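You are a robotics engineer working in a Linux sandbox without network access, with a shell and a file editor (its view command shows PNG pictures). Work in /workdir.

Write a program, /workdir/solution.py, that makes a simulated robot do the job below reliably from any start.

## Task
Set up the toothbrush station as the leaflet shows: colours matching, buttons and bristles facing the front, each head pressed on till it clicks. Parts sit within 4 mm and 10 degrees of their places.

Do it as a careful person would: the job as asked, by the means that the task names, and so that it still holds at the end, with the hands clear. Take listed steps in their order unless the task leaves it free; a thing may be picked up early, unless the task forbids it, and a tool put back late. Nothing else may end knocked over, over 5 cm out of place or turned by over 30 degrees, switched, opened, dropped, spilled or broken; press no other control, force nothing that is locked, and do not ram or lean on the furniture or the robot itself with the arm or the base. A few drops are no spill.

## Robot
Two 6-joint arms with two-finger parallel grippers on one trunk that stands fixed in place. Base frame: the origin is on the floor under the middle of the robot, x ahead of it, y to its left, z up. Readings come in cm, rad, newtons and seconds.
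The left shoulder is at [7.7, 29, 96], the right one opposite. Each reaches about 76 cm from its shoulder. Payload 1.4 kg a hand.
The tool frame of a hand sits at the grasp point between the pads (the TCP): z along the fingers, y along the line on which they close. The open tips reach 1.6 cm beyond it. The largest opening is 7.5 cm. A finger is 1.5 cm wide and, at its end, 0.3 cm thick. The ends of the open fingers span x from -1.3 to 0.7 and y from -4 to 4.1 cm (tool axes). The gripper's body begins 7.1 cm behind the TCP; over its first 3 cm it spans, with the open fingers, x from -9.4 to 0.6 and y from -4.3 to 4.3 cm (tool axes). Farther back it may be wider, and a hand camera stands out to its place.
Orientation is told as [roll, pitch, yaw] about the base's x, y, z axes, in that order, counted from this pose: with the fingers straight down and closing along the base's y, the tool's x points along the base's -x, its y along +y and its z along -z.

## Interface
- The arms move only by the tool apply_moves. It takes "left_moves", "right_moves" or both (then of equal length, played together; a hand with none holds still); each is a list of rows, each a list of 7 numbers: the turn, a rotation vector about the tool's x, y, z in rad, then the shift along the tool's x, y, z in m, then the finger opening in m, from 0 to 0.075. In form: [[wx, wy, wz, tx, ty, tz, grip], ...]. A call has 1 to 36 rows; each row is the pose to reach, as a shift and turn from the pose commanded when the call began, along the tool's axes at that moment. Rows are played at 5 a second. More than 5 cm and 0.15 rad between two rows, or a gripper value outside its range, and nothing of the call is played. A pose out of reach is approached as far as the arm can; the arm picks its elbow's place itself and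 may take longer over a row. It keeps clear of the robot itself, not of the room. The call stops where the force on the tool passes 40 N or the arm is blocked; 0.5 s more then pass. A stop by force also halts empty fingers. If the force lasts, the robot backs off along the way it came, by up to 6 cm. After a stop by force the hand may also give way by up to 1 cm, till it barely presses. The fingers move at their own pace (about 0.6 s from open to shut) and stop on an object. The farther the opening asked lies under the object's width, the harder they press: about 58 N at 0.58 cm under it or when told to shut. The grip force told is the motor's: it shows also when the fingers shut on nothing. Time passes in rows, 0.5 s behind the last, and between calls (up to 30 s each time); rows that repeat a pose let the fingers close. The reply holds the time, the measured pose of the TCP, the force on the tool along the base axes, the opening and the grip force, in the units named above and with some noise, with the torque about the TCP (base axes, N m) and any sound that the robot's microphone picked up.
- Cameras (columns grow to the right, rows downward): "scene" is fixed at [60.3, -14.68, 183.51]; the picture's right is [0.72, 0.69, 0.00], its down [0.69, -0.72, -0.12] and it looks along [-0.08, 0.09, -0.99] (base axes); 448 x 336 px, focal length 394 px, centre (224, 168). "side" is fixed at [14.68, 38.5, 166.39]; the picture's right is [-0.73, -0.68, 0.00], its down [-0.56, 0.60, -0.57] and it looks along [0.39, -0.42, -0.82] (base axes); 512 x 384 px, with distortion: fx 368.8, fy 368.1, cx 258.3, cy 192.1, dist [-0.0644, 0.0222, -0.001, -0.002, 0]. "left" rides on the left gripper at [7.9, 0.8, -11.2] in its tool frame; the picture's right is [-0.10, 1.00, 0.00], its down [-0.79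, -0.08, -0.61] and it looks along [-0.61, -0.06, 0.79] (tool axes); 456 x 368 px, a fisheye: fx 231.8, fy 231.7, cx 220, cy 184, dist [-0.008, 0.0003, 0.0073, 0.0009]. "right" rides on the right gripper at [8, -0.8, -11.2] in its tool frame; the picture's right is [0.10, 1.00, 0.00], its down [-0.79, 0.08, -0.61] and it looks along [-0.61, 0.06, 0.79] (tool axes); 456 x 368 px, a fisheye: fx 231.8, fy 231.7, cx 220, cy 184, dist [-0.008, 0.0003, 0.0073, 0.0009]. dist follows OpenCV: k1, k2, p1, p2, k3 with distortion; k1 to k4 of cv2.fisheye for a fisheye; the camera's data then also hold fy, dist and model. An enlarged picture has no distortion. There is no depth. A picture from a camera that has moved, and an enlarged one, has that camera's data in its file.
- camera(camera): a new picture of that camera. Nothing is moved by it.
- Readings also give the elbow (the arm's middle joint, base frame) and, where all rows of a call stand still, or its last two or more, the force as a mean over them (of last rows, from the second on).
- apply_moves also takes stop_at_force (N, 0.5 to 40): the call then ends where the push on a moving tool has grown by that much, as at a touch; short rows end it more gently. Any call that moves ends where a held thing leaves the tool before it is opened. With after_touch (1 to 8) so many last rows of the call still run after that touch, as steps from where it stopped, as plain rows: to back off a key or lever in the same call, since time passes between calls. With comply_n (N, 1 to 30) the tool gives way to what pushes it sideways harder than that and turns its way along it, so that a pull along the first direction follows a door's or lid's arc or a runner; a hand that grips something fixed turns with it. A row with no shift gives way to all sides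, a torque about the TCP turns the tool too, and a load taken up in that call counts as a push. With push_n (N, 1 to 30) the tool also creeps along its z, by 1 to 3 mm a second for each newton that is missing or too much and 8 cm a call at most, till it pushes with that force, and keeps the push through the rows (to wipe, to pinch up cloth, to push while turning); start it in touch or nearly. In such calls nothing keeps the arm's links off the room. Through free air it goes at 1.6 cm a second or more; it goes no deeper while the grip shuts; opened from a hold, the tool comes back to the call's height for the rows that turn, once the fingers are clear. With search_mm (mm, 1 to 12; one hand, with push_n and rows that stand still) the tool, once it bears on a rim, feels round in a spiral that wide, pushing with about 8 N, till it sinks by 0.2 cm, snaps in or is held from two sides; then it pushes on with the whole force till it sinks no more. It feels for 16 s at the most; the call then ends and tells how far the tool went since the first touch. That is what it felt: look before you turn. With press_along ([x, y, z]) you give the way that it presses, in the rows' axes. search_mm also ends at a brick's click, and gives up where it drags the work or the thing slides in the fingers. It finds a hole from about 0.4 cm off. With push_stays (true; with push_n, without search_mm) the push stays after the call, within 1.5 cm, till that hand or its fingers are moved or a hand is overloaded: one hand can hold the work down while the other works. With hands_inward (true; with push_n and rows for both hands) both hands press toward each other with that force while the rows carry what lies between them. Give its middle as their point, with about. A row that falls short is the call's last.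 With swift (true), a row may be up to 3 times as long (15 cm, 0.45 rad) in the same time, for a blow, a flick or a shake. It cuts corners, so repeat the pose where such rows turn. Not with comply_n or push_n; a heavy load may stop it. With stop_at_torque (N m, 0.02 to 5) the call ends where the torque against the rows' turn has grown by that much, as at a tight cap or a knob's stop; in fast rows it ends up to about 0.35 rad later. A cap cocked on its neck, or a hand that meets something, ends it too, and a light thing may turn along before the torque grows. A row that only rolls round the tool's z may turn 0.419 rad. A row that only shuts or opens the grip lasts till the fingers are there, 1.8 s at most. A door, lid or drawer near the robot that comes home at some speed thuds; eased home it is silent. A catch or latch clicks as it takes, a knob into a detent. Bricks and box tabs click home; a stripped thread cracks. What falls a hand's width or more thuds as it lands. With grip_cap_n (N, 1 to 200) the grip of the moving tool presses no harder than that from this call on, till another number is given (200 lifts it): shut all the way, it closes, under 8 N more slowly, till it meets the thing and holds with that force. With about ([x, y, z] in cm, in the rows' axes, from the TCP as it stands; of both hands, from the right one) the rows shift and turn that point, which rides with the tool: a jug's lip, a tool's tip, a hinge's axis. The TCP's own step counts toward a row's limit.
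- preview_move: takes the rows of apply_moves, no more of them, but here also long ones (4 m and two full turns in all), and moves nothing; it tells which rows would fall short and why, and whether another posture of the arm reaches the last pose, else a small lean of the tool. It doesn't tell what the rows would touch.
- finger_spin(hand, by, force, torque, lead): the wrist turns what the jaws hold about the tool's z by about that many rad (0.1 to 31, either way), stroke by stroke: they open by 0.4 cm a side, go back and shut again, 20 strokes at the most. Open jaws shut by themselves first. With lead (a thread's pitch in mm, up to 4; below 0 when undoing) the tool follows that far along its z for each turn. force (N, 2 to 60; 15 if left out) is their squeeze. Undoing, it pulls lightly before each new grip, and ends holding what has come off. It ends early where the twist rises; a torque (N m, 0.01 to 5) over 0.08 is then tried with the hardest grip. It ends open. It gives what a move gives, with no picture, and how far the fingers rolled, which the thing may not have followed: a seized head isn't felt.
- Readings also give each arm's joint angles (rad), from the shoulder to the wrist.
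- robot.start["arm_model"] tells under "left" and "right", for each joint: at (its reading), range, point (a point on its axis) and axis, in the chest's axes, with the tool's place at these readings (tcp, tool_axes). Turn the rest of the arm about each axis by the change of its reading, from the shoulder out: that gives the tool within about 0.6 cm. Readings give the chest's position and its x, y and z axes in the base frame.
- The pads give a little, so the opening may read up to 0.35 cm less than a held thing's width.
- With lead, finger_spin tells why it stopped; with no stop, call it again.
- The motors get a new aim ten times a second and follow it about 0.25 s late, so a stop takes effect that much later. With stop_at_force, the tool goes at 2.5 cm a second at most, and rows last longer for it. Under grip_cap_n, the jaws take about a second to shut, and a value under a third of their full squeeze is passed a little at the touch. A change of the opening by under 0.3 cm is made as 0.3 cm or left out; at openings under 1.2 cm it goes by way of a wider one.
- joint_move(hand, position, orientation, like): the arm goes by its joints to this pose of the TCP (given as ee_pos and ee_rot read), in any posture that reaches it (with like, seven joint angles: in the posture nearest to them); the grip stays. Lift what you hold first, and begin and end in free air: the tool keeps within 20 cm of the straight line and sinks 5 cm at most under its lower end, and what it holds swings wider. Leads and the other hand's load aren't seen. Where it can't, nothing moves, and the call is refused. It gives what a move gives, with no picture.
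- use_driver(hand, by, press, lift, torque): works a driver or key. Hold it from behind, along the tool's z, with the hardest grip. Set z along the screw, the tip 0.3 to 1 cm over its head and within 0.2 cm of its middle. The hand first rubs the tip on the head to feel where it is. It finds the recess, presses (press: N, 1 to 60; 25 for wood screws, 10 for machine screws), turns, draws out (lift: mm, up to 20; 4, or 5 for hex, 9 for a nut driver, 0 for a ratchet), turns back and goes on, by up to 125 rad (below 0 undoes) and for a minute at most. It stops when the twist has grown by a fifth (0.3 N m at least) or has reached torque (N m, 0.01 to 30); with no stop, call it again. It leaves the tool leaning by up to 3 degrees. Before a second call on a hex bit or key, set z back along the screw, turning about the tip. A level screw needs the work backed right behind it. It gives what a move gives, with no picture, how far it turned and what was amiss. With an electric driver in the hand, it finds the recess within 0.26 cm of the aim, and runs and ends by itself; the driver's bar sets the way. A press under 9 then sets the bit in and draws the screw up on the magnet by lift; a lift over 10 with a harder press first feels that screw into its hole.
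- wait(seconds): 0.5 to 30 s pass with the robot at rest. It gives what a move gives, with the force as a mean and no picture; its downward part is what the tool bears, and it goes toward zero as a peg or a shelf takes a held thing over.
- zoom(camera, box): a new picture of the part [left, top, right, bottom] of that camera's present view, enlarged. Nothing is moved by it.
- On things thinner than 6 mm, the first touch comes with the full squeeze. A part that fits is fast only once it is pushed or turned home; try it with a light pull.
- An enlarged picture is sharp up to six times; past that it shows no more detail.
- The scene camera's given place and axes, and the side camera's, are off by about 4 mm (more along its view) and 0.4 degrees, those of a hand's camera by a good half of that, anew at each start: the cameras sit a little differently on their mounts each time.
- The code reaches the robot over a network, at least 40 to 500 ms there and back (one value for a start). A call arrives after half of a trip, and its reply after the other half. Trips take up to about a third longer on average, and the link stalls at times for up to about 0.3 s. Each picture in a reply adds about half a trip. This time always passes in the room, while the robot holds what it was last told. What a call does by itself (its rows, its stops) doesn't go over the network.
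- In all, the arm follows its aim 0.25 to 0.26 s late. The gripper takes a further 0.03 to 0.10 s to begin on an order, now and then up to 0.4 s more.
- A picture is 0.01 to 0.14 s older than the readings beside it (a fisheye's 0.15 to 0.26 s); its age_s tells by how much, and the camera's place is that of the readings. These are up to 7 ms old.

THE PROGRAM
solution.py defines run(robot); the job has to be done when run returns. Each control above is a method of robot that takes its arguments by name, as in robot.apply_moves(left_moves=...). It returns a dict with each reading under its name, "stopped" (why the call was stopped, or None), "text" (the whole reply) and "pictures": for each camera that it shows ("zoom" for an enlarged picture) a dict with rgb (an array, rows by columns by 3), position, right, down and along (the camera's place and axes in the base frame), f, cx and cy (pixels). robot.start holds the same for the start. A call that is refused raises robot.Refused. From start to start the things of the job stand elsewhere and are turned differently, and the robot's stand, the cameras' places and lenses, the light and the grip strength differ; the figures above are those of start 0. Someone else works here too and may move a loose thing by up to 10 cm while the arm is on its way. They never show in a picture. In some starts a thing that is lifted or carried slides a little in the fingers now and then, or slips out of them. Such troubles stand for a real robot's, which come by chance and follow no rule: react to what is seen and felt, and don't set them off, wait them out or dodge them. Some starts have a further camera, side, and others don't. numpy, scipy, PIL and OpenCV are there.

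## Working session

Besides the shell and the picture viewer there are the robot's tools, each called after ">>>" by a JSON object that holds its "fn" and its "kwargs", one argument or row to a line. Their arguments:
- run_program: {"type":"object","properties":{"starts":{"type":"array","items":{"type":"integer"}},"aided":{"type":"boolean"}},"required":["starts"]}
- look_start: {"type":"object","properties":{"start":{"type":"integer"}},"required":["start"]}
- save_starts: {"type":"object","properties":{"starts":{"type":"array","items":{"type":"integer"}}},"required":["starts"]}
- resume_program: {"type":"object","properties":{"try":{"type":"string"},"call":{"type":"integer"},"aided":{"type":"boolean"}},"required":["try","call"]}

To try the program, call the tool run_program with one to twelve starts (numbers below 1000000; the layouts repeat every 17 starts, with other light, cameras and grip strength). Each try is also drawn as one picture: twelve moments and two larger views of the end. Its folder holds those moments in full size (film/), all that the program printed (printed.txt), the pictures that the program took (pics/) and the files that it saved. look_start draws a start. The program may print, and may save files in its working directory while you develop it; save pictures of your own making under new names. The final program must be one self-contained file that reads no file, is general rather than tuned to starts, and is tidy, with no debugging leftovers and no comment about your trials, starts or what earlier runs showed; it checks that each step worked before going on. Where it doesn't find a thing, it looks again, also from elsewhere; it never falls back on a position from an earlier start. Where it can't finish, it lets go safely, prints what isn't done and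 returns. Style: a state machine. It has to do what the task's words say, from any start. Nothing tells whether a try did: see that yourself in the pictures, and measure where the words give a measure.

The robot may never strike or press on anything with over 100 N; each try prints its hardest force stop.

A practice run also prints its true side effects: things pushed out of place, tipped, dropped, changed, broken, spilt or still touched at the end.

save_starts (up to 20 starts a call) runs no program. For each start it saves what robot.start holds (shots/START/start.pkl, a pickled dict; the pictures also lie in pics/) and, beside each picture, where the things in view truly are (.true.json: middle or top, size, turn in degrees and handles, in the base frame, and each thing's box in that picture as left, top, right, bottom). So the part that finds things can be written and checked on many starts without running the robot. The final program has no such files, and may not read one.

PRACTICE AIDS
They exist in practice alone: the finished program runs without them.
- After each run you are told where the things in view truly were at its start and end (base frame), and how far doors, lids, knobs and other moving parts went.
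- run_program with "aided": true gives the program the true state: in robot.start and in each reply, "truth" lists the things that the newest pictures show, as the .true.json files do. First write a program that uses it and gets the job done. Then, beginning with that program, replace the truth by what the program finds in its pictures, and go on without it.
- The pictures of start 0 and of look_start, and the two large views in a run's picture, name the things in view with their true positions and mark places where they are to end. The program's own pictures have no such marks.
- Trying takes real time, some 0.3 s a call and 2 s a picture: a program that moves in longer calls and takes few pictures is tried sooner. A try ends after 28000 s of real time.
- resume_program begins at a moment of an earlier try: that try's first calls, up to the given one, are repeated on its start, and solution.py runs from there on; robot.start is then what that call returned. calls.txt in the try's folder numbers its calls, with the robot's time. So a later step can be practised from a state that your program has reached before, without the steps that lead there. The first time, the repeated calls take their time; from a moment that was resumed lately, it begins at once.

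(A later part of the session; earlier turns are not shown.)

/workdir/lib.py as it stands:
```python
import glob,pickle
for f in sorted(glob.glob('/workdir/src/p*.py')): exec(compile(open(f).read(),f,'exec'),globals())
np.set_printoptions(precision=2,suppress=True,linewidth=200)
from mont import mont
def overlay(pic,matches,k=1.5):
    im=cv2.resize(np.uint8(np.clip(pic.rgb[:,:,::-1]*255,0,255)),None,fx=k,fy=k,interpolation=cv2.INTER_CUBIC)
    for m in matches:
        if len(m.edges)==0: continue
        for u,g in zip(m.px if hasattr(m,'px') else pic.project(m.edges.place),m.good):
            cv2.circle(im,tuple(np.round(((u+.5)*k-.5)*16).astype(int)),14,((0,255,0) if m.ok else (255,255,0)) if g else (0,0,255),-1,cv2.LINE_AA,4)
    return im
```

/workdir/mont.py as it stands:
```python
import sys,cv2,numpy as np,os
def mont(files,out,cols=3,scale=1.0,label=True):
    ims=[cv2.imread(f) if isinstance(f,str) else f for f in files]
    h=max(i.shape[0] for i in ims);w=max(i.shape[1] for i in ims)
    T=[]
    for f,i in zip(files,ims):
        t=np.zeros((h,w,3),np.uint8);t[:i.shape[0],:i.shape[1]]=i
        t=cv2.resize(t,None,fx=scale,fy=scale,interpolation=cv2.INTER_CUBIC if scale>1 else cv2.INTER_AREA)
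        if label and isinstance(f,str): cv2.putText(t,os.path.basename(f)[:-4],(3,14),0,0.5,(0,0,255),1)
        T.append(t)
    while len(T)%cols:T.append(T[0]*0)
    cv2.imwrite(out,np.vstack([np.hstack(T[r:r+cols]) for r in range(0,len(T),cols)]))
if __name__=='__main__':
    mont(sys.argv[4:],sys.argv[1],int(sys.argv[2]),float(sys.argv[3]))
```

View /workdir/runs/018_start9/film.png

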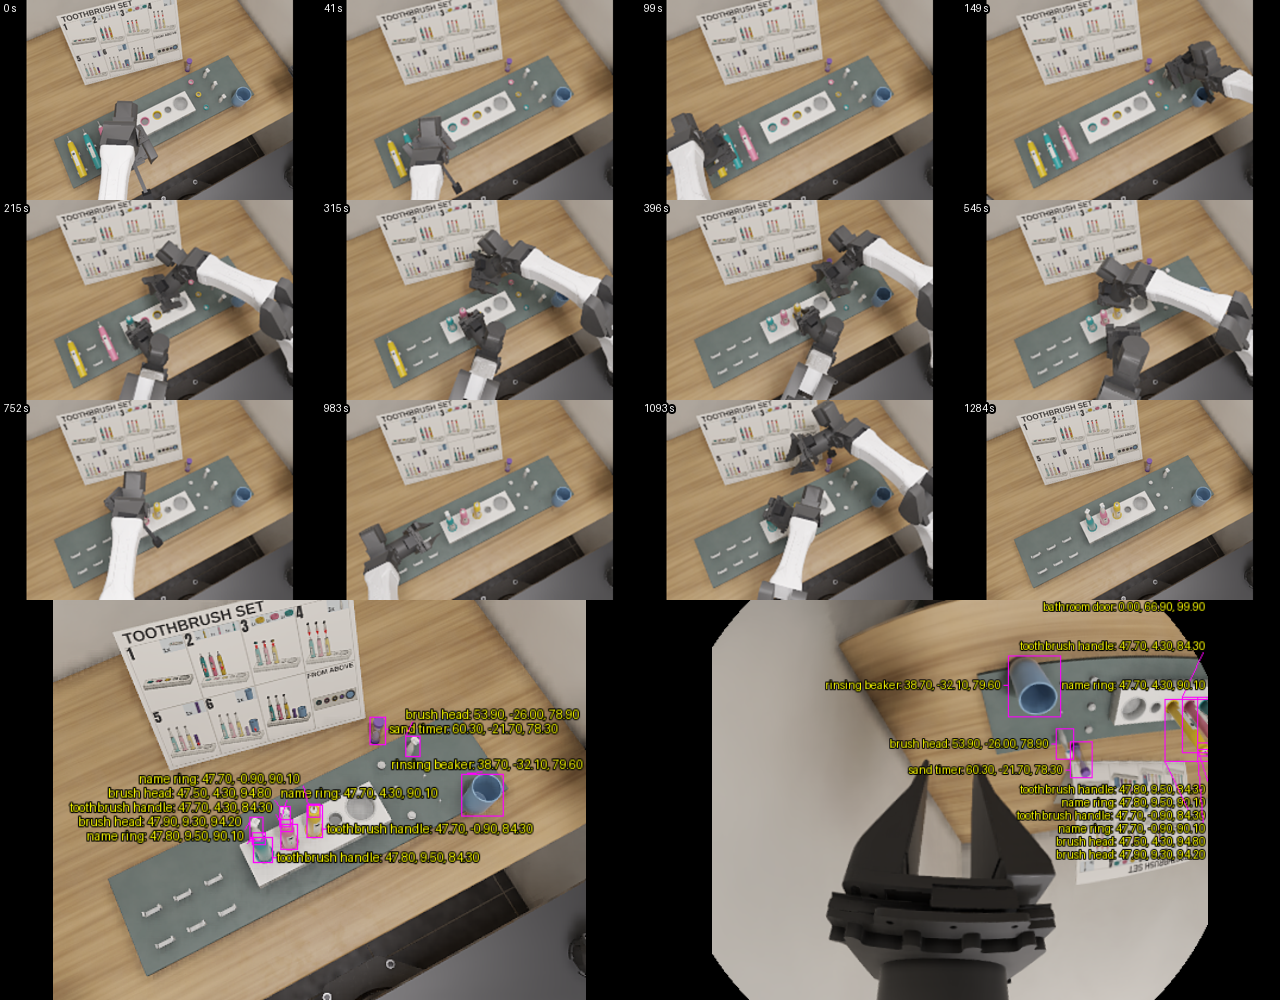

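```bash
cd /workdir; awk '/== INSERT #360/,/== RELEASE #398/' runs/018_start9/log.txt | cut -c1-250 | paste - - | sed 's/  */ /g; s/ l n2//; s/g0.00//' | cut -c1-220; awk '/== INSERT #414/,/== RELEASE #446/' runs/018_start9/log.txt | tail -n +2 | paste - - | sed 's/  */ /g; s/ l n2//; s/g0.00//' | cut -c1-330; grep -n "TEXT" runs/018_start9/log.txt | cut -c1-400
```

```text
== INSERT #360 head-t cpu123 real458	 #361 t672 d0.55  [46.58 10.02 97.51] F [ 0.6 -0.1 1.3] op 1.22 43.5 
 off [ 0.38 -0.43 0.7 ] rot [ 0.12 0.14 -0.01]	 #362 t673 d0.24  [46.62 10.01 97.33] F [-0.3 1.2 0.3] op 1.22 43.3 
 off [ 1.03 -0.61 0.95] rot [-0.03 -0.15 -0. ]	 #363 t674 d0.24  [46.49 10.04 97.03] F [0.3 0.8 0.9] op 1.22 43.7 
 off [-0.32 -0.27 -0.06] rot [ 0.05 -0.06 -0.05]	 #364 t676 d0.20  [46.56 10.05 96.89] F [ 0.2 -0.1 1. ] op 1.22 42.5 
 off [ 0.24 -0.42 0.61] rot [-0.19 0.05 -0.17]	 #365 t677 d0.25  [46.52 10.03 96.66] F [0.3 0.6 1.9] op 1.22 43.0 
 off [-0.04 -0.5 -0.38] rot [ 0.06 -0.09 -0.04]	 #366 t678 d0.23  [46.48 10.05 96.5 ] F [-0.6 -0.7 0.5] op 1.22 42.8 
 off [-0.38 -0.34 0.03] rot [-0.04 -0.13 0.03]	 #367 t679 d0.20  [46.52 10.1 96.32] F [-0.5 1. 1.4] op 1.22 43.5 
 off [0.02 0.15 0.24] rot [-0.05 -0.13 0.03]	 #368 t680 d0.30  [46.53 10.03 96.13] F [-1.2 -0.3 0.6] op 1.22 42.1 
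 off [ 0.36 -0.71 1.36] rot [-0.3 -0.48 -0.13]	 #369 t682 d0.38  [46.73 9.94 96.09] F [-1.1 -0.1 2. ] op 1.22 42.7 
 off [ 2.73 -1.58 3.93] rot [-0.29 -0.99 -0.04]	 #370 t683 d0.82  [46.83 9.83 95.92] F [-0.7 0.1 3.7] op 1.22 42.5 
 off [ 3.69 -2.91 5.3 ] rot [-0.66 -0.96 -0.36]	 misfit [0.47 1.29 1.17 0.35] [ 3.69 -2.91 12.9 ] doubt 0.61 False True
== PRESS #370 head-t cpu123 real468	 #371 t684 d0.73  [46.52 10.08 96.08] F [ 0.9 -0.4 -0.4] op 1.22 42.6 
 off [ 0.26 -0.04 1.51] rot [-0.04 -0.43 0.11]	 #372 t686 d0.44  [46.54 10.01 95.99] F [-0.9 0.7 1.7] op 1.22 42.6 
 off [ 0.1 -0.84 -0.85] rot [-0.19 0.05 -0.19]	 #373 t687 d0.23  [46.56 10.01 95.97] F [ 1. -0.7 4.1] op 1.22 42.7 
 off [ 0.54 -0.82 -0.22] rot [-0.14 -0.3 -0.12]	 #374 t688 d0.26  [46.65 10.1 95.92] F [-0.9 0.5 2.2] op 1.22 43.0 
 off [ 1.49 0.11 -0.5 ] rot [-0.11 -0.35 0.03]	 #375 t689 d0.34  [46.63 9.99 95.86] F [-0.4 0.1 4. ] op 1.22 42.6 
 off [ 1.59 -1.15 -0.59] rot [-0.36 -0.78 -0.09]	 #376 t690 d0.33  [46.73 10.07 95.78] F [-0.7 0.2 4.5] op 1.22 43.1 
 off [ 2.69 -0.32 -0.8 ] rot [-0.37 -0.87 0.12]	 #377 t691 d0.38  [46.76 9.98 95.79] F [-0.7 0.5 5.7] op 1.22 42.9 
 off [ 2.86 -1.16 0.08] rot [-0.27 -0.72 -0.04]	 #378 t693 d0.32  [46.75 10.02 95.75] F [-0.6 -0.7 7.1] op 1.22 42.9 
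 off [ 2.73 -0.79 -0.39] rot [-0.3 -0.67 -0.02]	 #379 t694 d0.34  [46.35 10.06 95.2 ] F [-1.4 0.3 6.4] op 1.22 42.6 
 off [-1.99 -0.08 -5.58] rot [ 0.18 0.44 -0.11]	 #380 t695 d0.90  [46.89 9.68 95.11] F [-2.9 -0.1 10.1] op 1.22 43.1 
 off [ 4.98 -4.74 -0.75] rot [-1.33 -1.78 -0.33]	 #381 t696 d0.89  [46.74 9.79 95.15] F [-0.5 -0.5 7.9] op 1.22 43.0 
 off [ 2.94 -3.39 0.35] rot [-0.88 -1.03 -0.34]	 #382 t697 d0.37  [46.75 9.97 95.13] F [-0.4 -1. 8.4] op 1.22 42.9 
 off [ 2.69 -1.39 -0.22] rot [-0.55 -0.52 -0.16]	 #383 t699 d0.34  [46.63 9.92 95.05] F [-0.2 0. 10.1] op 1.22 43.1 
 off [ 1.38 -1.72 -0.86] rot [-0.2 -0.43 -0.38]	 #384 t700 d0.37  [46.61 10.06 94.97] F [-0.9 -1. 10.5] op 1.22 43.4 
 off [ 1.27 -0.25 -0.82] rot [-0.16 -0.46 0. ]	 #385 t701 d0.33  [46.56 9.89 94.93] F [-1.7 0. 11.4] op 1.22 42.8 
 off [ 0.9 -2.12 -0.39] rot [-0.46 -0.62 -0.15]	 #386 t702 d0.35  [46.76 10.01 94.88] F [-3.5 0.1 13.7] op 1.22 43.0 
 off [ 2.92 -0.81 -0.51] rot [-0.32 -0.63 0.04]	 #387 t704 d0.37  [46.76 9.99 94.85] F [-2. -0.8 13.6] op 1.22 42.9 
 off [ 2.94 -1.05 -0.29] rot [-0.37 -0.66 -0.01]	 #388 t705 d0.34  [46.71 9.83 94.84] F [-2.2 1.2 14.1] op 1.22 42.4 
 off [ 2.61 -2.71 -0.11] rot [-0.45 -0.94 -0.24]	 #389 t706 d0.38  [46.76 10.01 94.84] F [-2.3 -0.3 13.1] op 1.22 42.5 
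 off [ 2.99 -0.85 0.01] rot [-0.41 -0.7 0.1 ]	 #390 t707 d0.33  [46.71 9.91 94.8 ] F [-1.9 -0.6 16.2] op 1.22 42.8 
 off [ 2.62 -1.91 -0.4 ] rot [-0.45 -0.94 -0.12]	 #391 t708 d0.36  [46.69 9.92 94.78] F [-1.7 -0.7 15.2] op 1.22 42.7 
 off [ 2.24 -1.71 -0.22] rot [-0.28 -0.68 -0.15]	 #392 t710 d0.32  [46.63 9.99 94.7 ] F [-1.2 -0.2 17. ] op 1.22 42.7 
 off [ 1.63 -1.01 -0.8 ] rot [-0.31 -0.63 -0.01]	 #393 t711 d0.32  [46.55 10.04 94.5 ] F [-1.8 -0.4 17.5] op 1.22 42.5 
 off [ 0.71 -0.42 -2.02] rot [-0.17 -0.43 0.01]	 #394 t712 d0.58  [46.55 10.01 94.02] F [-2.2 0.5 18.4] op 1.22 42.7 
 off [ 0.48 -0.64 -4.83] rot [-0.1 -0.04 -0.07]	 #395 t713 d0.60  [46.75 9.8 93.96] F [-1.3 -0.1 19.7] op 1.22 42.7 
 off [ 3.26 -3.24 -0.51] rot [-0.88 -1.24 -0.46]	 #396 t714 d2.35  [47.21 9.71 94.74] F [-1.2 0.1 17.1] op 1.22 42.8 
 off [ 8.68 -4.55 7.93] rot [-1.46 -2.56 -0.53]	 #397 t716 d2.37  [47.19 9.42 95.03] F [-1.4 0.8 9.1] op 1.22 43.6 
 off [ 8.56 -7.5 10.81] rot [-1.56 -2.7 -0.71]	 #398 t717 d2.36  [47.16 9.62 95.28] F [ 0.9 -0.8 4.1] op 1.22 42.7 
 off [ 8.3 -5.6 13.38] rot [-1.63 -2.81 -0.61]	 misfit [1. 0.66 3.25 0.57] [ 8.3 -5.6 6.58] doubt 0.73 False True
== RELEASE #398 head-t cpu124 real500	
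 #415 t749 d2.24  [47.2 8.85 96.48] F [ 0. 0.6 -1.7] op 1.31 48.1 	 off [-1.7 1.28 -1.24] rot [-0.03 0.42 -0.04]
 #416 t750 d0.70  [47.33 8.74 96.48] F [-1.9 1.2 -0.6] op 1.31 48.6 	 off [-0.21 0.17 0.68] rot [-0.1 0.09 -0.11]
 #417 t751 d0.23  [47.48 8.68 96.38] F [-0.2 0. 0. ] op 1.31 48.6 	 off [ 1.44 -0.44 1.63] rot [-0.19 -0.19 -0.07]
 #418 t752 d0.10  [47.4 8.65 96.29] F [ 0.1 0.3 -0.4] op 1.31 48.9 	 off [ 0.72 -0.67 2.72] rot [-0.13 -0.3 0.27]
 #419 t754 d0.60  [47.28 8.75 96.6 ] F [-1.4 2.3 -1.3] op 1.31 49.0 	 off [-0.84 0.42 -2.06] rot [0.18 0.32 0.16]
 #420 t755 d0.58  [47.31 8.68 96.44] F [ 1.1 -1.7 -0.6] op 1.31 48.3 	 off [-0.37 -0.3 -1.72] rot [0.09 0.03 0.09]
 #421 t756 d0.13  [47.34 8.67 96.35] F [-0.4 0.4 -1.6] op 1.31 48.2 	 off [-0.06 -0.39 -0.62] rot [0.09 0.03 0.09]
 #422 t757 d0.18  [47.36 8.67 96.2 ] F [ 2.6 -1. -0.5] op 1.31 48.5 	 off [ 0.19 -0.38 -0.13] rot [ 0.07 -0.04 0.12]
 #423 t759 d0.20  [47.35 8.72 96. ] F [ 2.3 -0.9 0.1] op 1.31 48.4 	 off [ 0.12 0.15 -0.13] rot [ 0.13 -0.07 0.08]
 #424 t760 d0.21  [47.4 8.73 95.75] F [ 2. -2.1 -0.5] op 1.31 47.7 	 off [ 0.64 0.28 -0.5 ] rot [ 0.13 -0.07 0.08]
 #425 t761 d0.20  [47.37 8.68 95.63] F [ 1.4 -1.3 -0.3] op 1.31 48.1 	 off [ 0.36 -0.2 0.29] rot [ 0.13 -0.07 0.03]
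 #426 t762 d0.20  [47.37 8.71 95.43] F [ 1.5 -1.4 -0.8] op 1.31 48.0 	 off [0.39 0.07 0.29] rot [ 0.04 -0.11 0.08]
 #427 t764 d0.31  [47.31 8.7 94.94] F [ 1.2 -1.7 -1. ] op 1.31 48.2 	 off [-0.28 -0.11 -1.59] rot [-0.2 0.11 0.01]
 #428 t765 d0.60  [47.43 8.58 94.63] F [-2.1 1.2 -1.5] op 1.31 47.8 	 off [ 1.2 -1.3 -1.79] rot [-0.28 -0.35 -0.28]
 #429 t766 d0.64  [47.33 8.7 94.53] F [-1.2 1.2 0.3] op 1.31 48.2 	 off [0.13 0.06 0.26] rot [ 0.08 -0.21 -0.15]
 #430 t767 d0.60  [47.68 8.53 94.51] F [ 0. -1.4 6.8] op 1.31 47.8 	 off [ 4.12 -1.84 2.87] rot [-0.46 -1.16 -0.16]
 #431 t768 d0.70  [47.65 8.63 94.41] F [-1.3 0.4 7.6] op 1.31 48.3 	 off [ 3.93 -0.9 4.84] rot [-0.57 -1.39 -0.06]
 misfit [0.4 0.57 1.5 0.05] [ 3.93 -0.9 5.71] doubt 1.04 False True	== PRESS #431 head-t cpu128 real538
 #432 t770 d0.37  [47.26 8.72 94.45] F [-2.1 1.7 2.4] op 1.31 48.4 	 off [-0.7 0.27 0.67] rot [ 0.09 0.04 -0.08]
 #433 t771 d0.20  [47.26 8.76 94.41] F [-0.7 -0.9 6.3] op 1.31 49.1 	 off [-0.7 0.66 -0.4 ] rot [ 0.08 0.04 -0.08]
 #434 t772 d0.30  [47.36 8.54 94.37] F [-1.3 0.5 7.6] op 1.31 48.3 	 off [ 0.49 -1.54 -0.48] rot [-0.05 -0.26 -0.24]
 #435 t773 d0.33  [47.62 8.64 94.21] F [-0.2 0. 13.5] op 1.31 48.0 	 off [ 3.38 -0.46 -1.67] rot [ 0.05 -0.85 0.27]
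 #436 t774 d0.28  [47.56 8.68 94.18] F [ 0.4 -0.4 14.2] op 1.31 48.4 	 off [ 2.8 -0.18 -0.32] rot [-0.14 -0.92 0.09]
 #437 t776 d0.65  [47.61 8.64 94.06] F [-0.4 -0.8 18.6] op 1.31 48.7 	 off [ 3.46 -0.5 -1.24] rot [-0.02 -1.18 0.08]
 #438 t777 d0.44  [47.67 8.71 93.99] F [-3. 0. 20.9] op 1.28 47.8 	 off [ 4.01 0.23 -0.68] rot [ 0.04 -1.09 0.2 ]
 #439 t778 d0.44  [47.57 8.76 93.77] F [-3.1 -1.1 24. ] op 1.28 48.3 	 off [ 2.81 0.78 -2.13] rot [ 0.13 -0.69 0.25]
 #440 t779 d0.52  [47.52 8.65 93.53] F [-2.7 0.5 23.5] op 1.28 48.6 	 off [ 2.24 -0.2 -2.37] rot [ 0.29 -0.44 0.12]
 #441 t780 d0.25  [47.49 8.77 93.45] F [-2.3 -1.3 26.2] op 1.28 48.6 	 off [ 2.15 0.87 -0.87] rot [ 0.06 -0.9 0.15]
 #442 t782 d0.65  [47.56 8.73 93.15] F [-4.9 1.3 28.5] op 1.28 48.8 	 off [ 2.68 0.54 -2.95] rot [ 0.14 -0.49 -0.02]
 #443 t783 d0.32  [47.38 8.6 92.64] F [-1.2 0.1 25.8] op 1.31 48.9 {'heard': 'snap'} 	 off [ 0.98 -0.76 -5.13] rot [-0.02 -0.56 -0.08]
 #444 t784 d0.67  [47.66 8.63 92.69] F [-2. 0.3 25.8] op 1.28 48.2 	 off [ 4.19 -0.59 0.36] rot [-0.29 -1.41 0.09]
 #445 t786 d1.19  [47.95 8.55 93.41] F [-2.6 1. 21.6] op 1.28 47.7 	 off [ 7.48 -1.58 7.41] rot [-0.62 -2.29 0.25]
 #446 t787 d1.19  [47.97 8.47 93.58] F [-2.9 0.7 11. ] op 1.28 48.2 	 off [ 7.76 -2.25 9.09] rot [-0.36 -2.43 0.13]
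 misfit [ 0.81 -0.28 2.46 0.14] [ 7.76 -2.25 -2.75] doubt 1.08 False True	== RELEASE #446 head-t cpu128 real561
```

```bash
cd /workdir; awk '/== PLAN #537/,0' runs/018_start9/log.txt | grep -v "^  #\|^      off" | cut -c1-170 | head -120; grep -n "heard" runs/018_start*/log.txt | cut -c1-200
```

```text
== PLAN #537  cpu140 real683
   plan tH left h6.7 p50 y80 None
== FETCH #537 tH cpu142 real685
v115 #539 l f480 hand 0.20 0.39 station:0.99/3/114 board:1.00/3/40 *tH:0.62/3/155 pH:0.85/1/26 ring-t:0.62/4/32 head-t:0.14/1/163 tH d[ 2.12 -6.63 -0.04]
!!!! SETBACK the teal handle has shifted
== RECOVER #539 tH cpu146 real692
== SEARCH #542 head-t cpu146 real695
v116 #544 l f714 hand 0.10 0.13 board:1.00/1/24 *head-t:0.88/6/131 tH:0.17/4/29 head-t d[ -0.64 -24.3    4.53]
    head-t True [46.73  9.85 94.45] [0.04 0.03 1.  ] [ 1.    0.02 -0.04]
== PLAN #544  cpu150 real701
   plan tH right h7.6 p85 y-130 (array([32.62, -3.13, 75.69]), array([0.15, 0.99, 0.  ]))
== FETCH #544 tH cpu152 real703
v117 #547 r f400 hand 0.27 0.15 *tH:0.95/4/162 pH:0.98/3/165 yH:0.90/2/40 head-t:0.16/0/19 tH d[0.43 6.91 0.07]
!!!! SETBACK the teal handle has shifted
== RECOVER #547 tH cpu155 real712
== PLAN #550  cpu155 real714
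   plan head-t left h1.8 p60 y40 None
== FETCH #550 head-t cpu156 real716
v118 #553 l f711 hand 0.18 0.15 *head-t:0.85/5/65 beaker:0.91/2/22 tH:0.67/3/30 ring-t:1.00/2/24 head-t d[ 17.7  -14.62   2.89]
!!!! SETBACK the head for the teal handle has shifted
== RECOVER #553 head-t cpu159 real722
== PLAN #556  cpu159 real725
   plan head-t left h2.9 p40 y-140 None
== FETCH #556 head-t cpu160 real726
v119 #558 l f1070 hand 0.19 0.11 station:1.00/2/104 board:1.00/2/31 *head-t:0.61/6/189 tH:0.96/1/26 pH:0.77/1/26 yH:0.96/1/23 ring-t:0.89/3/27 ring-p:0.54/1/13 ring-y:1.0
!!!! SETBACK the head for the teal handle has shifted
== RECOVER #558 head-t cpu161 real731
== PLAN #561  cpu162 real734
   plan head-t left h1.8 p60 y40 None
== FETCH #561 head-t cpu163 real735
v120 #563 l f738 hand 0.12 0.24 *head-t:0.65/1/157 beaker:0.85/1/40 ring-t:0.88/4/16 head-y:0.91/2/23 head-t d[ 0.19 -0.2  -0.64]
v121 #566 l f603 hand 0.07 0.11 *head-t:0.62/1/156 beaker:0.87/1/23 ring-t:0.95/1/20 head-t d[0.03 0.02 0.08]
v122 #572 l f664 hand 0.03 0.07 *head-t:0.61/4/54 head-t d[ 0.13  0.52 -0.38]
   held [-0.31 -0.28  1.84] planned [-0.4  -0.33  1.8 ] [0.27 0.99 3.42]
== CARRY #572 head-t cpu165 real749
== ALIGN #574 head-t cpu165 real763
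v123 #575 l f497 hand 0.15 0.09 *tH:0.21/3/33 *head-t:0.71/2/38 pH:0.97/2/32 ring-t:0.15/0/13 ring-p:1.00/2/17 head-t d[-0.24 -1.18 -1.09] tH d[0.01 0.03 0.  ]
v124 #576 r f832 hand 0.16 0.16 *tH:0.38/0/32 *head-t:0.82/2/22 pH:1.00/1/25 ring-t:1.00/2/5 ring-p:1.00/0/14 head-t d[0.93 0.63 0.05] tH d[ 0.01 -0.01 -0.01]
v125 #578 l f502 hand 0.02 0.05 *tH:0.09/0/34 *head-t:0.76/1/37 pH:1.00/1/27 ring-t:0.71/1/7 ring-p:1.00/0/16 head-t d[ 0.06 -0.07 -0.06] tH d[-0.    0.01  0.  ]
v126 #579 r f843 hand 0.02 0.03 *tH:0.00/0/32 *head-t:0.81/2/16 pH:0.96/1/27 ring-t:0.22/0/9 ring-p:1.00/1/16 head-t d[-0.28 -0.17  0.16] tH d[-0.  0.  0.]
v127 #581 l f513 hand 0.01 0.03 *tH:0.24/1/34 *head-t:0.70/1/40 pH:0.96/0/27 ring-t:0.86/1/7 ring-p:1.00/1/15 head-t d[0.07 0.11 0.07] tH d[0. 0. 0.]
v128 #582 r f869 hand 0.01 0.01 *tH:0.29/1/34 *head-t:0.67/1/18 pH:1.00/0/27 ring-t:0.83/1/6 ring-p:1.00/1/17 head-t d[-0.03 -0.01  0.01] tH d[-0. -0. -0.]
   misfit [0.09 2.92 0.45 1.18] [ 0.8  -0.3  29.18] doubt 0.52 False True
== INSERT #582 head-t cpu175 real786
   misfit [ 0.11 -0.03  0.15  0.05] [ 0.14  1.08 -0.3 ] doubt 0.68 False True
== PRESS #600 head-t cpu175 real806
   misfit [ 0.48 -0.2   1.79  0.22] [ 2.6   4.06 -1.97] doubt 0.73 False True
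== RELEASE #617 head-t cpu175 real830
v129 #621 l f814 hand 0.13 0.08 *tH:1.00/1/12 *head-t:0.59/2/160 pH:1.00/2/13 ring-t:1.00/1/20 ring-p:0.88/1/16 head-t d[-0.41  0.79  1.34] tH d[-0.3   0.59  0.03]
v130 #622 r f1123 hand 0.03 0.12 *tH:0.00/0/0 *head-t:0.70/1/128 pH:0.97/2/33 ring-t:0.89/2/18 ring-p:1.00/1/22 head-t d[0.17 0.15 0.16] tH d[-0.37 -0.19  0.08]
   misfit [ 0.04 -0.06  0.12  0.9 ] [ 0.3   0.24 -0.57] doubt 0.28 False True
== PLAN #622  cpu177 real837
   plan head-t left h2.5 p30 y20 None
== FETCH #622 head-t cpu179 real838
v131 #625 l f782 hand 0.20 0.09 *head-t:0.62/3/176 tH:1.00/1/17 ring-t:0.96/2/24 ring-p:0.93/1/14 head-t d[0.17 0.12 0.39]
v132 #628 l f596 hand 0.09 0.14 *head-t:0.58/1/166 ring-t:0.96/2/23 ring-p:1.00/2/16 head-t d[ 0.02 -0.12  0.15]
   held [-0.23 -0.08  2.5 ] planned [-0.28 -0.1   2.52] [ 0.05 -0.1  -0.08]
== INSERT #631 head-t cpu180 real850
   misfit [ 0.12 -0.03  0.21  0.14] [-0.53  1.12 -0.35] doubt 0.96 False True
== PRESS #632 head-t cpu180 real851
   misfit [ 0.44 -0.28  1.46  0.15] [ 4.33  0.78 -2.77] doubt 1.00 False True
== RELEASE #644 head-t cpu180 real865
v133 #648 l f930 hand 0.05 0.05 *tH:0.00/0/0 *head-t:0.77/1/184 ring-t:0.96/1/28 head-t d[-2.05 -1.21  3.68] tH d[ 0.11 -0.49  0.01]
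   misfit [  0.04   0.1    3.9  175.6 ] [ 0.26 -0.29  0.99] doubt 1.10 False True
== PLAN #648  cpu183 real870
   plan head-p right h2.4 p45 y-10 None
== FETCH #648 head-p cpu186 real874
v134 #651 r f739 hand 0.09 0.18 board:1.00/1/14 *head-p:0.85/2/167 head-y:0.88/1/112 head-p d[-0.01  0.01 -0.03]
v135 #654 r f573 hand 0.11 0.10 board:1.00/1/10 *head-p:0.61/2/132 head-y:0.75/2/20 head-p d[ 8.22  2.24 -2.81]
!!!! SETBACK a move of the right arm was refused: row 1 steps farther than a row can; nothing moved
== RECOVER #654 head-p cpu189 real883
== PLAN #657  cpu189 real885
   plan head-p right h2.4 p45 y10 None
== FETCH #657 head-p cpu193 real888
v136 #659 r f721 hand 0.08 0.11 board:1.00/0/14 *head-p:0.86/2/161 timer:0.73/2/15 head-y:0.98/1/53 head-p d[-6.17 -2.24  2.34]
v137 #662 r f561 hand 0.02 0.03 *head-p:0.68/1/134 timer:0.77/2/13 head-y:0.88/1/42 head-p d[-0.48  0.08  0.14]
v138 #668 r f626 hand 0.07 0.20 board:1.00/2/14 *head-p:0.68/2/47 head-y:1.00/2/19 head-p d[0.6  0.53 0.07]
   held [-0.46 -0.08  2.44] planned [-0.42 -0.07  2.42] [-0.23  1.33  0.18]
== CARRY #668 head-p cpu196 real900
== ALIGN #670 head-p cpu197 real907
v139 #671 r f495 hand 0.12 0.13 *pH:1.00/1/26 *head-p:0.62/1/52 tH:1.00/1/15 yH:1.00/1/21 ring-t:0.93/2/14 ring-p:1.00/1/21 ring-y:1.00/2/13 head-t:0.82/3/108 head-p d[-1
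v140 #672 l f874 hand 0.06 0.41 board:0.96/2/23 *pH:0.96/1/25 *head-p:1.00/3/14 yH:0.97/0/35 timer:0.87/2/31 ring-p:1.00/0/11 ring-y:1.00/0/17 head-t:0.56/3/105 head-p d[
v141 #674 r f542 hand 0.14 0.09 *pH:1.00/2/28 *head-p:0.61/1/54 tH:1.00/1/16 yH:0.91/1/23 ring-t:1.00/1/15 ring-p:1.00/2/25 head-t:0.75/1/118 head-p d[-0.61  1.09  0.74] 
v142 #675 l f957 hand 0.01 0.04 board:0.95/0/21 *pH:1.00/0/25 *head-p:1.00/1/22 yH:1.00/0/21 timer:0.84/2/31 ring-p:1.00/1/12 ring-y:1.00/0/13 head-t:0.51/4/115 head-p d[
   misfit [0.12 2.85 0.45 0.27] [-1.1  -0.35 28.53] doubt 0.25 False True
== INSERT #675 head-p cpu200 real916
   misfit [0.48 1.23 1.47 0.01] [ 3.95  2.8  12.33] doubt 0.61 False True
== PRESS #685 head-p cpu200 real927
   misfit [1.09 0.46 2.82 0.54] [9.7 4.9 4.6] doubt 0.69 False True
== RELEASE #706 head-p cpu200 real952
v143 #710 r f785 hand 0.15 0.17 *pH:0.00/0/0 *head-p:0.70/3/174 ring-p:0.96/3/27 ring-y:1.00/2/15 head-t:0.87/1/54 head-p d[-0.52  0.27  2.47] pH d[-0.74  0.32  0.  ]
v144 #711 l f1209 hand 0.14 0.09 board:1.00/2/15 *pH:0.00/0/0 *head-p:0.87/3/112 yH:1.00/2/44 timer:0.81/1/43 ring-p:1.00/2/13 ring-y:1.00/1/11 head-t:0.58/3/146 head-p d
   misfit [0.06 0.73 0.29 4.16] [0.54 0.13 7.31] doubt 0.25 False True
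== PLAN #711  cpu202 real959
   plan head-p left h2.3 p55 y-10 None
== FETCH #711 head-p cpu206 real964
v145 #714 l f734 hand 0.23 0.19 *head-p:0.77/2/156 yH:0.97/2/32 ring-p:0.97/3/29 ring-y:1.00/2/13 head-t:0.81/2/63 head-p d[-0.14 -0.1   0.25]
v146 #717 l f583 hand 0.06 0.14 *head-p:0.24/2/140 yH:1.00/1/32 ring-p:0.89/2/28 ring-y:0.79/1/14 head-t:0.98/1/46 head-p d[-0.01 -0.01  0.04]
!!!! SETBACK the head for the pink handle is not where it was
== FINISH #717  cpu210 real973
real 975.9106440544128 cpu 210.435818513
runs/018_start9/log.txt:780:  #443 t783 l n2 d0.32 g0.00  [47.38  8.6  92.64] F [-1.2  0.1 25.8] op 1.31 48.9  {'heard': 'snap'} 
```

```bash
cd /workdir; R=runs/018_start9; python3 mont.py tmp/m.png 4 0.55 $R/v094.jpg $R/v097.jpg $R/v098.jpg $R/v101.jpg $R/v102.jpg $R/v105.jpg $R/v108.jpg $R/v114.jpg $R/v115.jpg $R/v116.jpg $R/v117.jpg $R/v118.jpg
```

```text
(no output)
```

View /workdir/tmp/m.png

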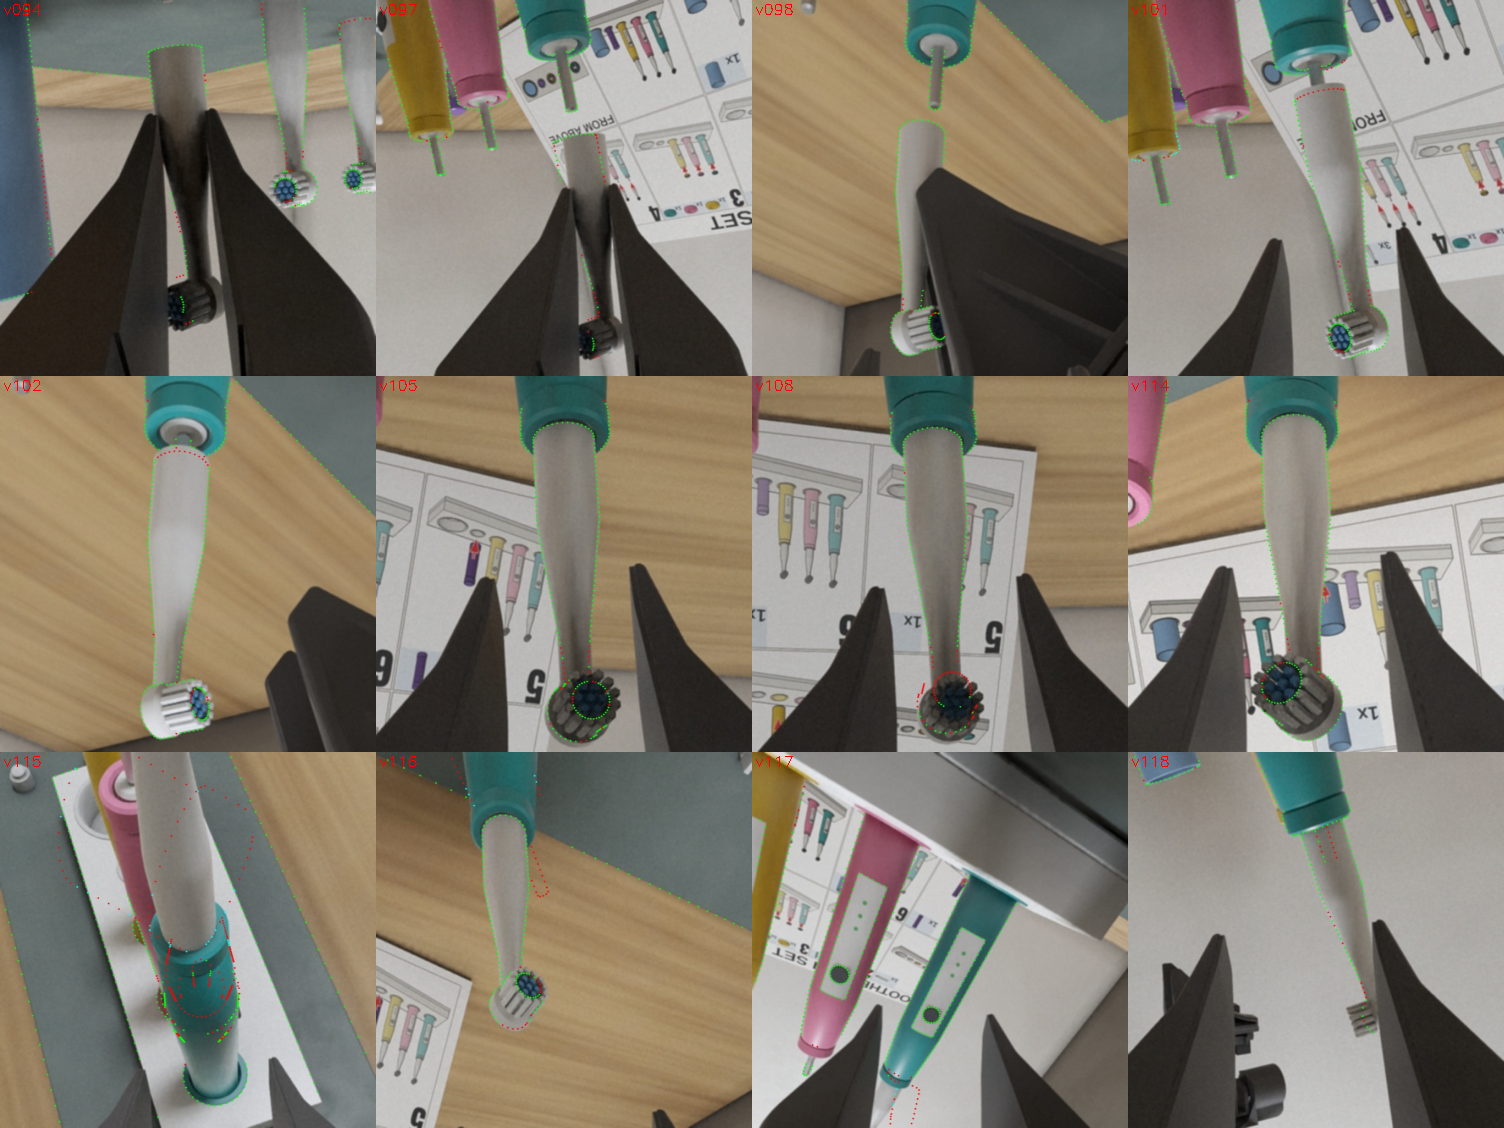

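```bash
cd /workdir; cat replay.py; cat > tmp/crop.py <<'EOF'
import cv2,numpy as np,sys
R='runs/018_start9/'
ims=[]
for n,(x,y) in [(102,(225,400)),(101,(285,405)),(114,(200,380)),(118,(300,325)),(144,(230,380)),(116,(185,300)),(98,(215,390)),(105,(255,390))]:
    im=cv2.imread(R+'s%03d.png'%n); im=cv2.copyMakeBorder(im,100,100,100,100,0); c=im[y+100-95:y+100+65,x+100-70:x+100+70]
    ims.append(cv2.resize(np.uint8(255*(c/255)**.7),None,fx=2.8,fy=2.8,interpolation=cv2.INTER_CUBIC))
cv2.imwrite('tmp/m.png',np.vstack([np.hstack(ims[:4]),np.hstack(ims[4:])]))
EOF
python3 tmp/crop.py; R=runs/018_start9; python3 mont.py tmp/m2.png 4 0.55 $R/v134.jpg $R/v135.jpg $R/v137.jpg $R/v139.jpg $R/v143.jpg $R/v144.jpg $R/v145.jpg $R/v146.jpg
```

```text
from lib import *
SHAPES=dict(PART_SHAPES,station=station_shape,board=lambda c:board_shape(),table=lambda c:[],leaflet=lambda c:leaflet_shape())
STARTS={}
def load(run,n):
    d=glob.glob('/workdir/runs/%03d_*'%run)[0]
    if d not in STARTS: STARTS[d]=pickle.load(open(d+'/start.pkl','rb'))
    side,call,data,snap,truth=pickle.load(open(d+'/s%03d.pkl'%n,'rb'))
    data['rgb']=cv2.imread(d+'/s%03d.png'%n)[:,:,::-1].copy()
    arms={h:Arm(STARTS[d],h) for h in('left','right')}; W=World(arms)
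    for h,(q,e,o) in snap['arms'].items(): arms[h].q,arms[h].errors,arms[h].opening=q,e,o; arms[h].grip=o
    c=snap['cov'].astype(float); W.cov=(c+c.T)/2; W.slots=snap['slots']
    for name,kind,colour,parent,p,R,sure in snap['bodies']:
        b=Body(name,kind,SHAPES[kind](colour),colour); b.parent,b.local=parent,Pose(p,R); b.sure=sure; W.bodies[name]=b
    return W,arms[side],data,truth
class Fake:
    class Refused(Exception): pass
    def __init__(s,start): s.start=start
def task_of(run,n):
    W,arm,data,_=load(run,n); d=glob.glob('/workdir/runs/%03d_*'%run)[0]
    T=Task(Fake(STARTS[d])); T.world=W; T.arms=W.arms; T.planner=Planner(W)
    p=Picture(data,arm.gains); p.eye=W.eye(arm); return T,arm,p
```

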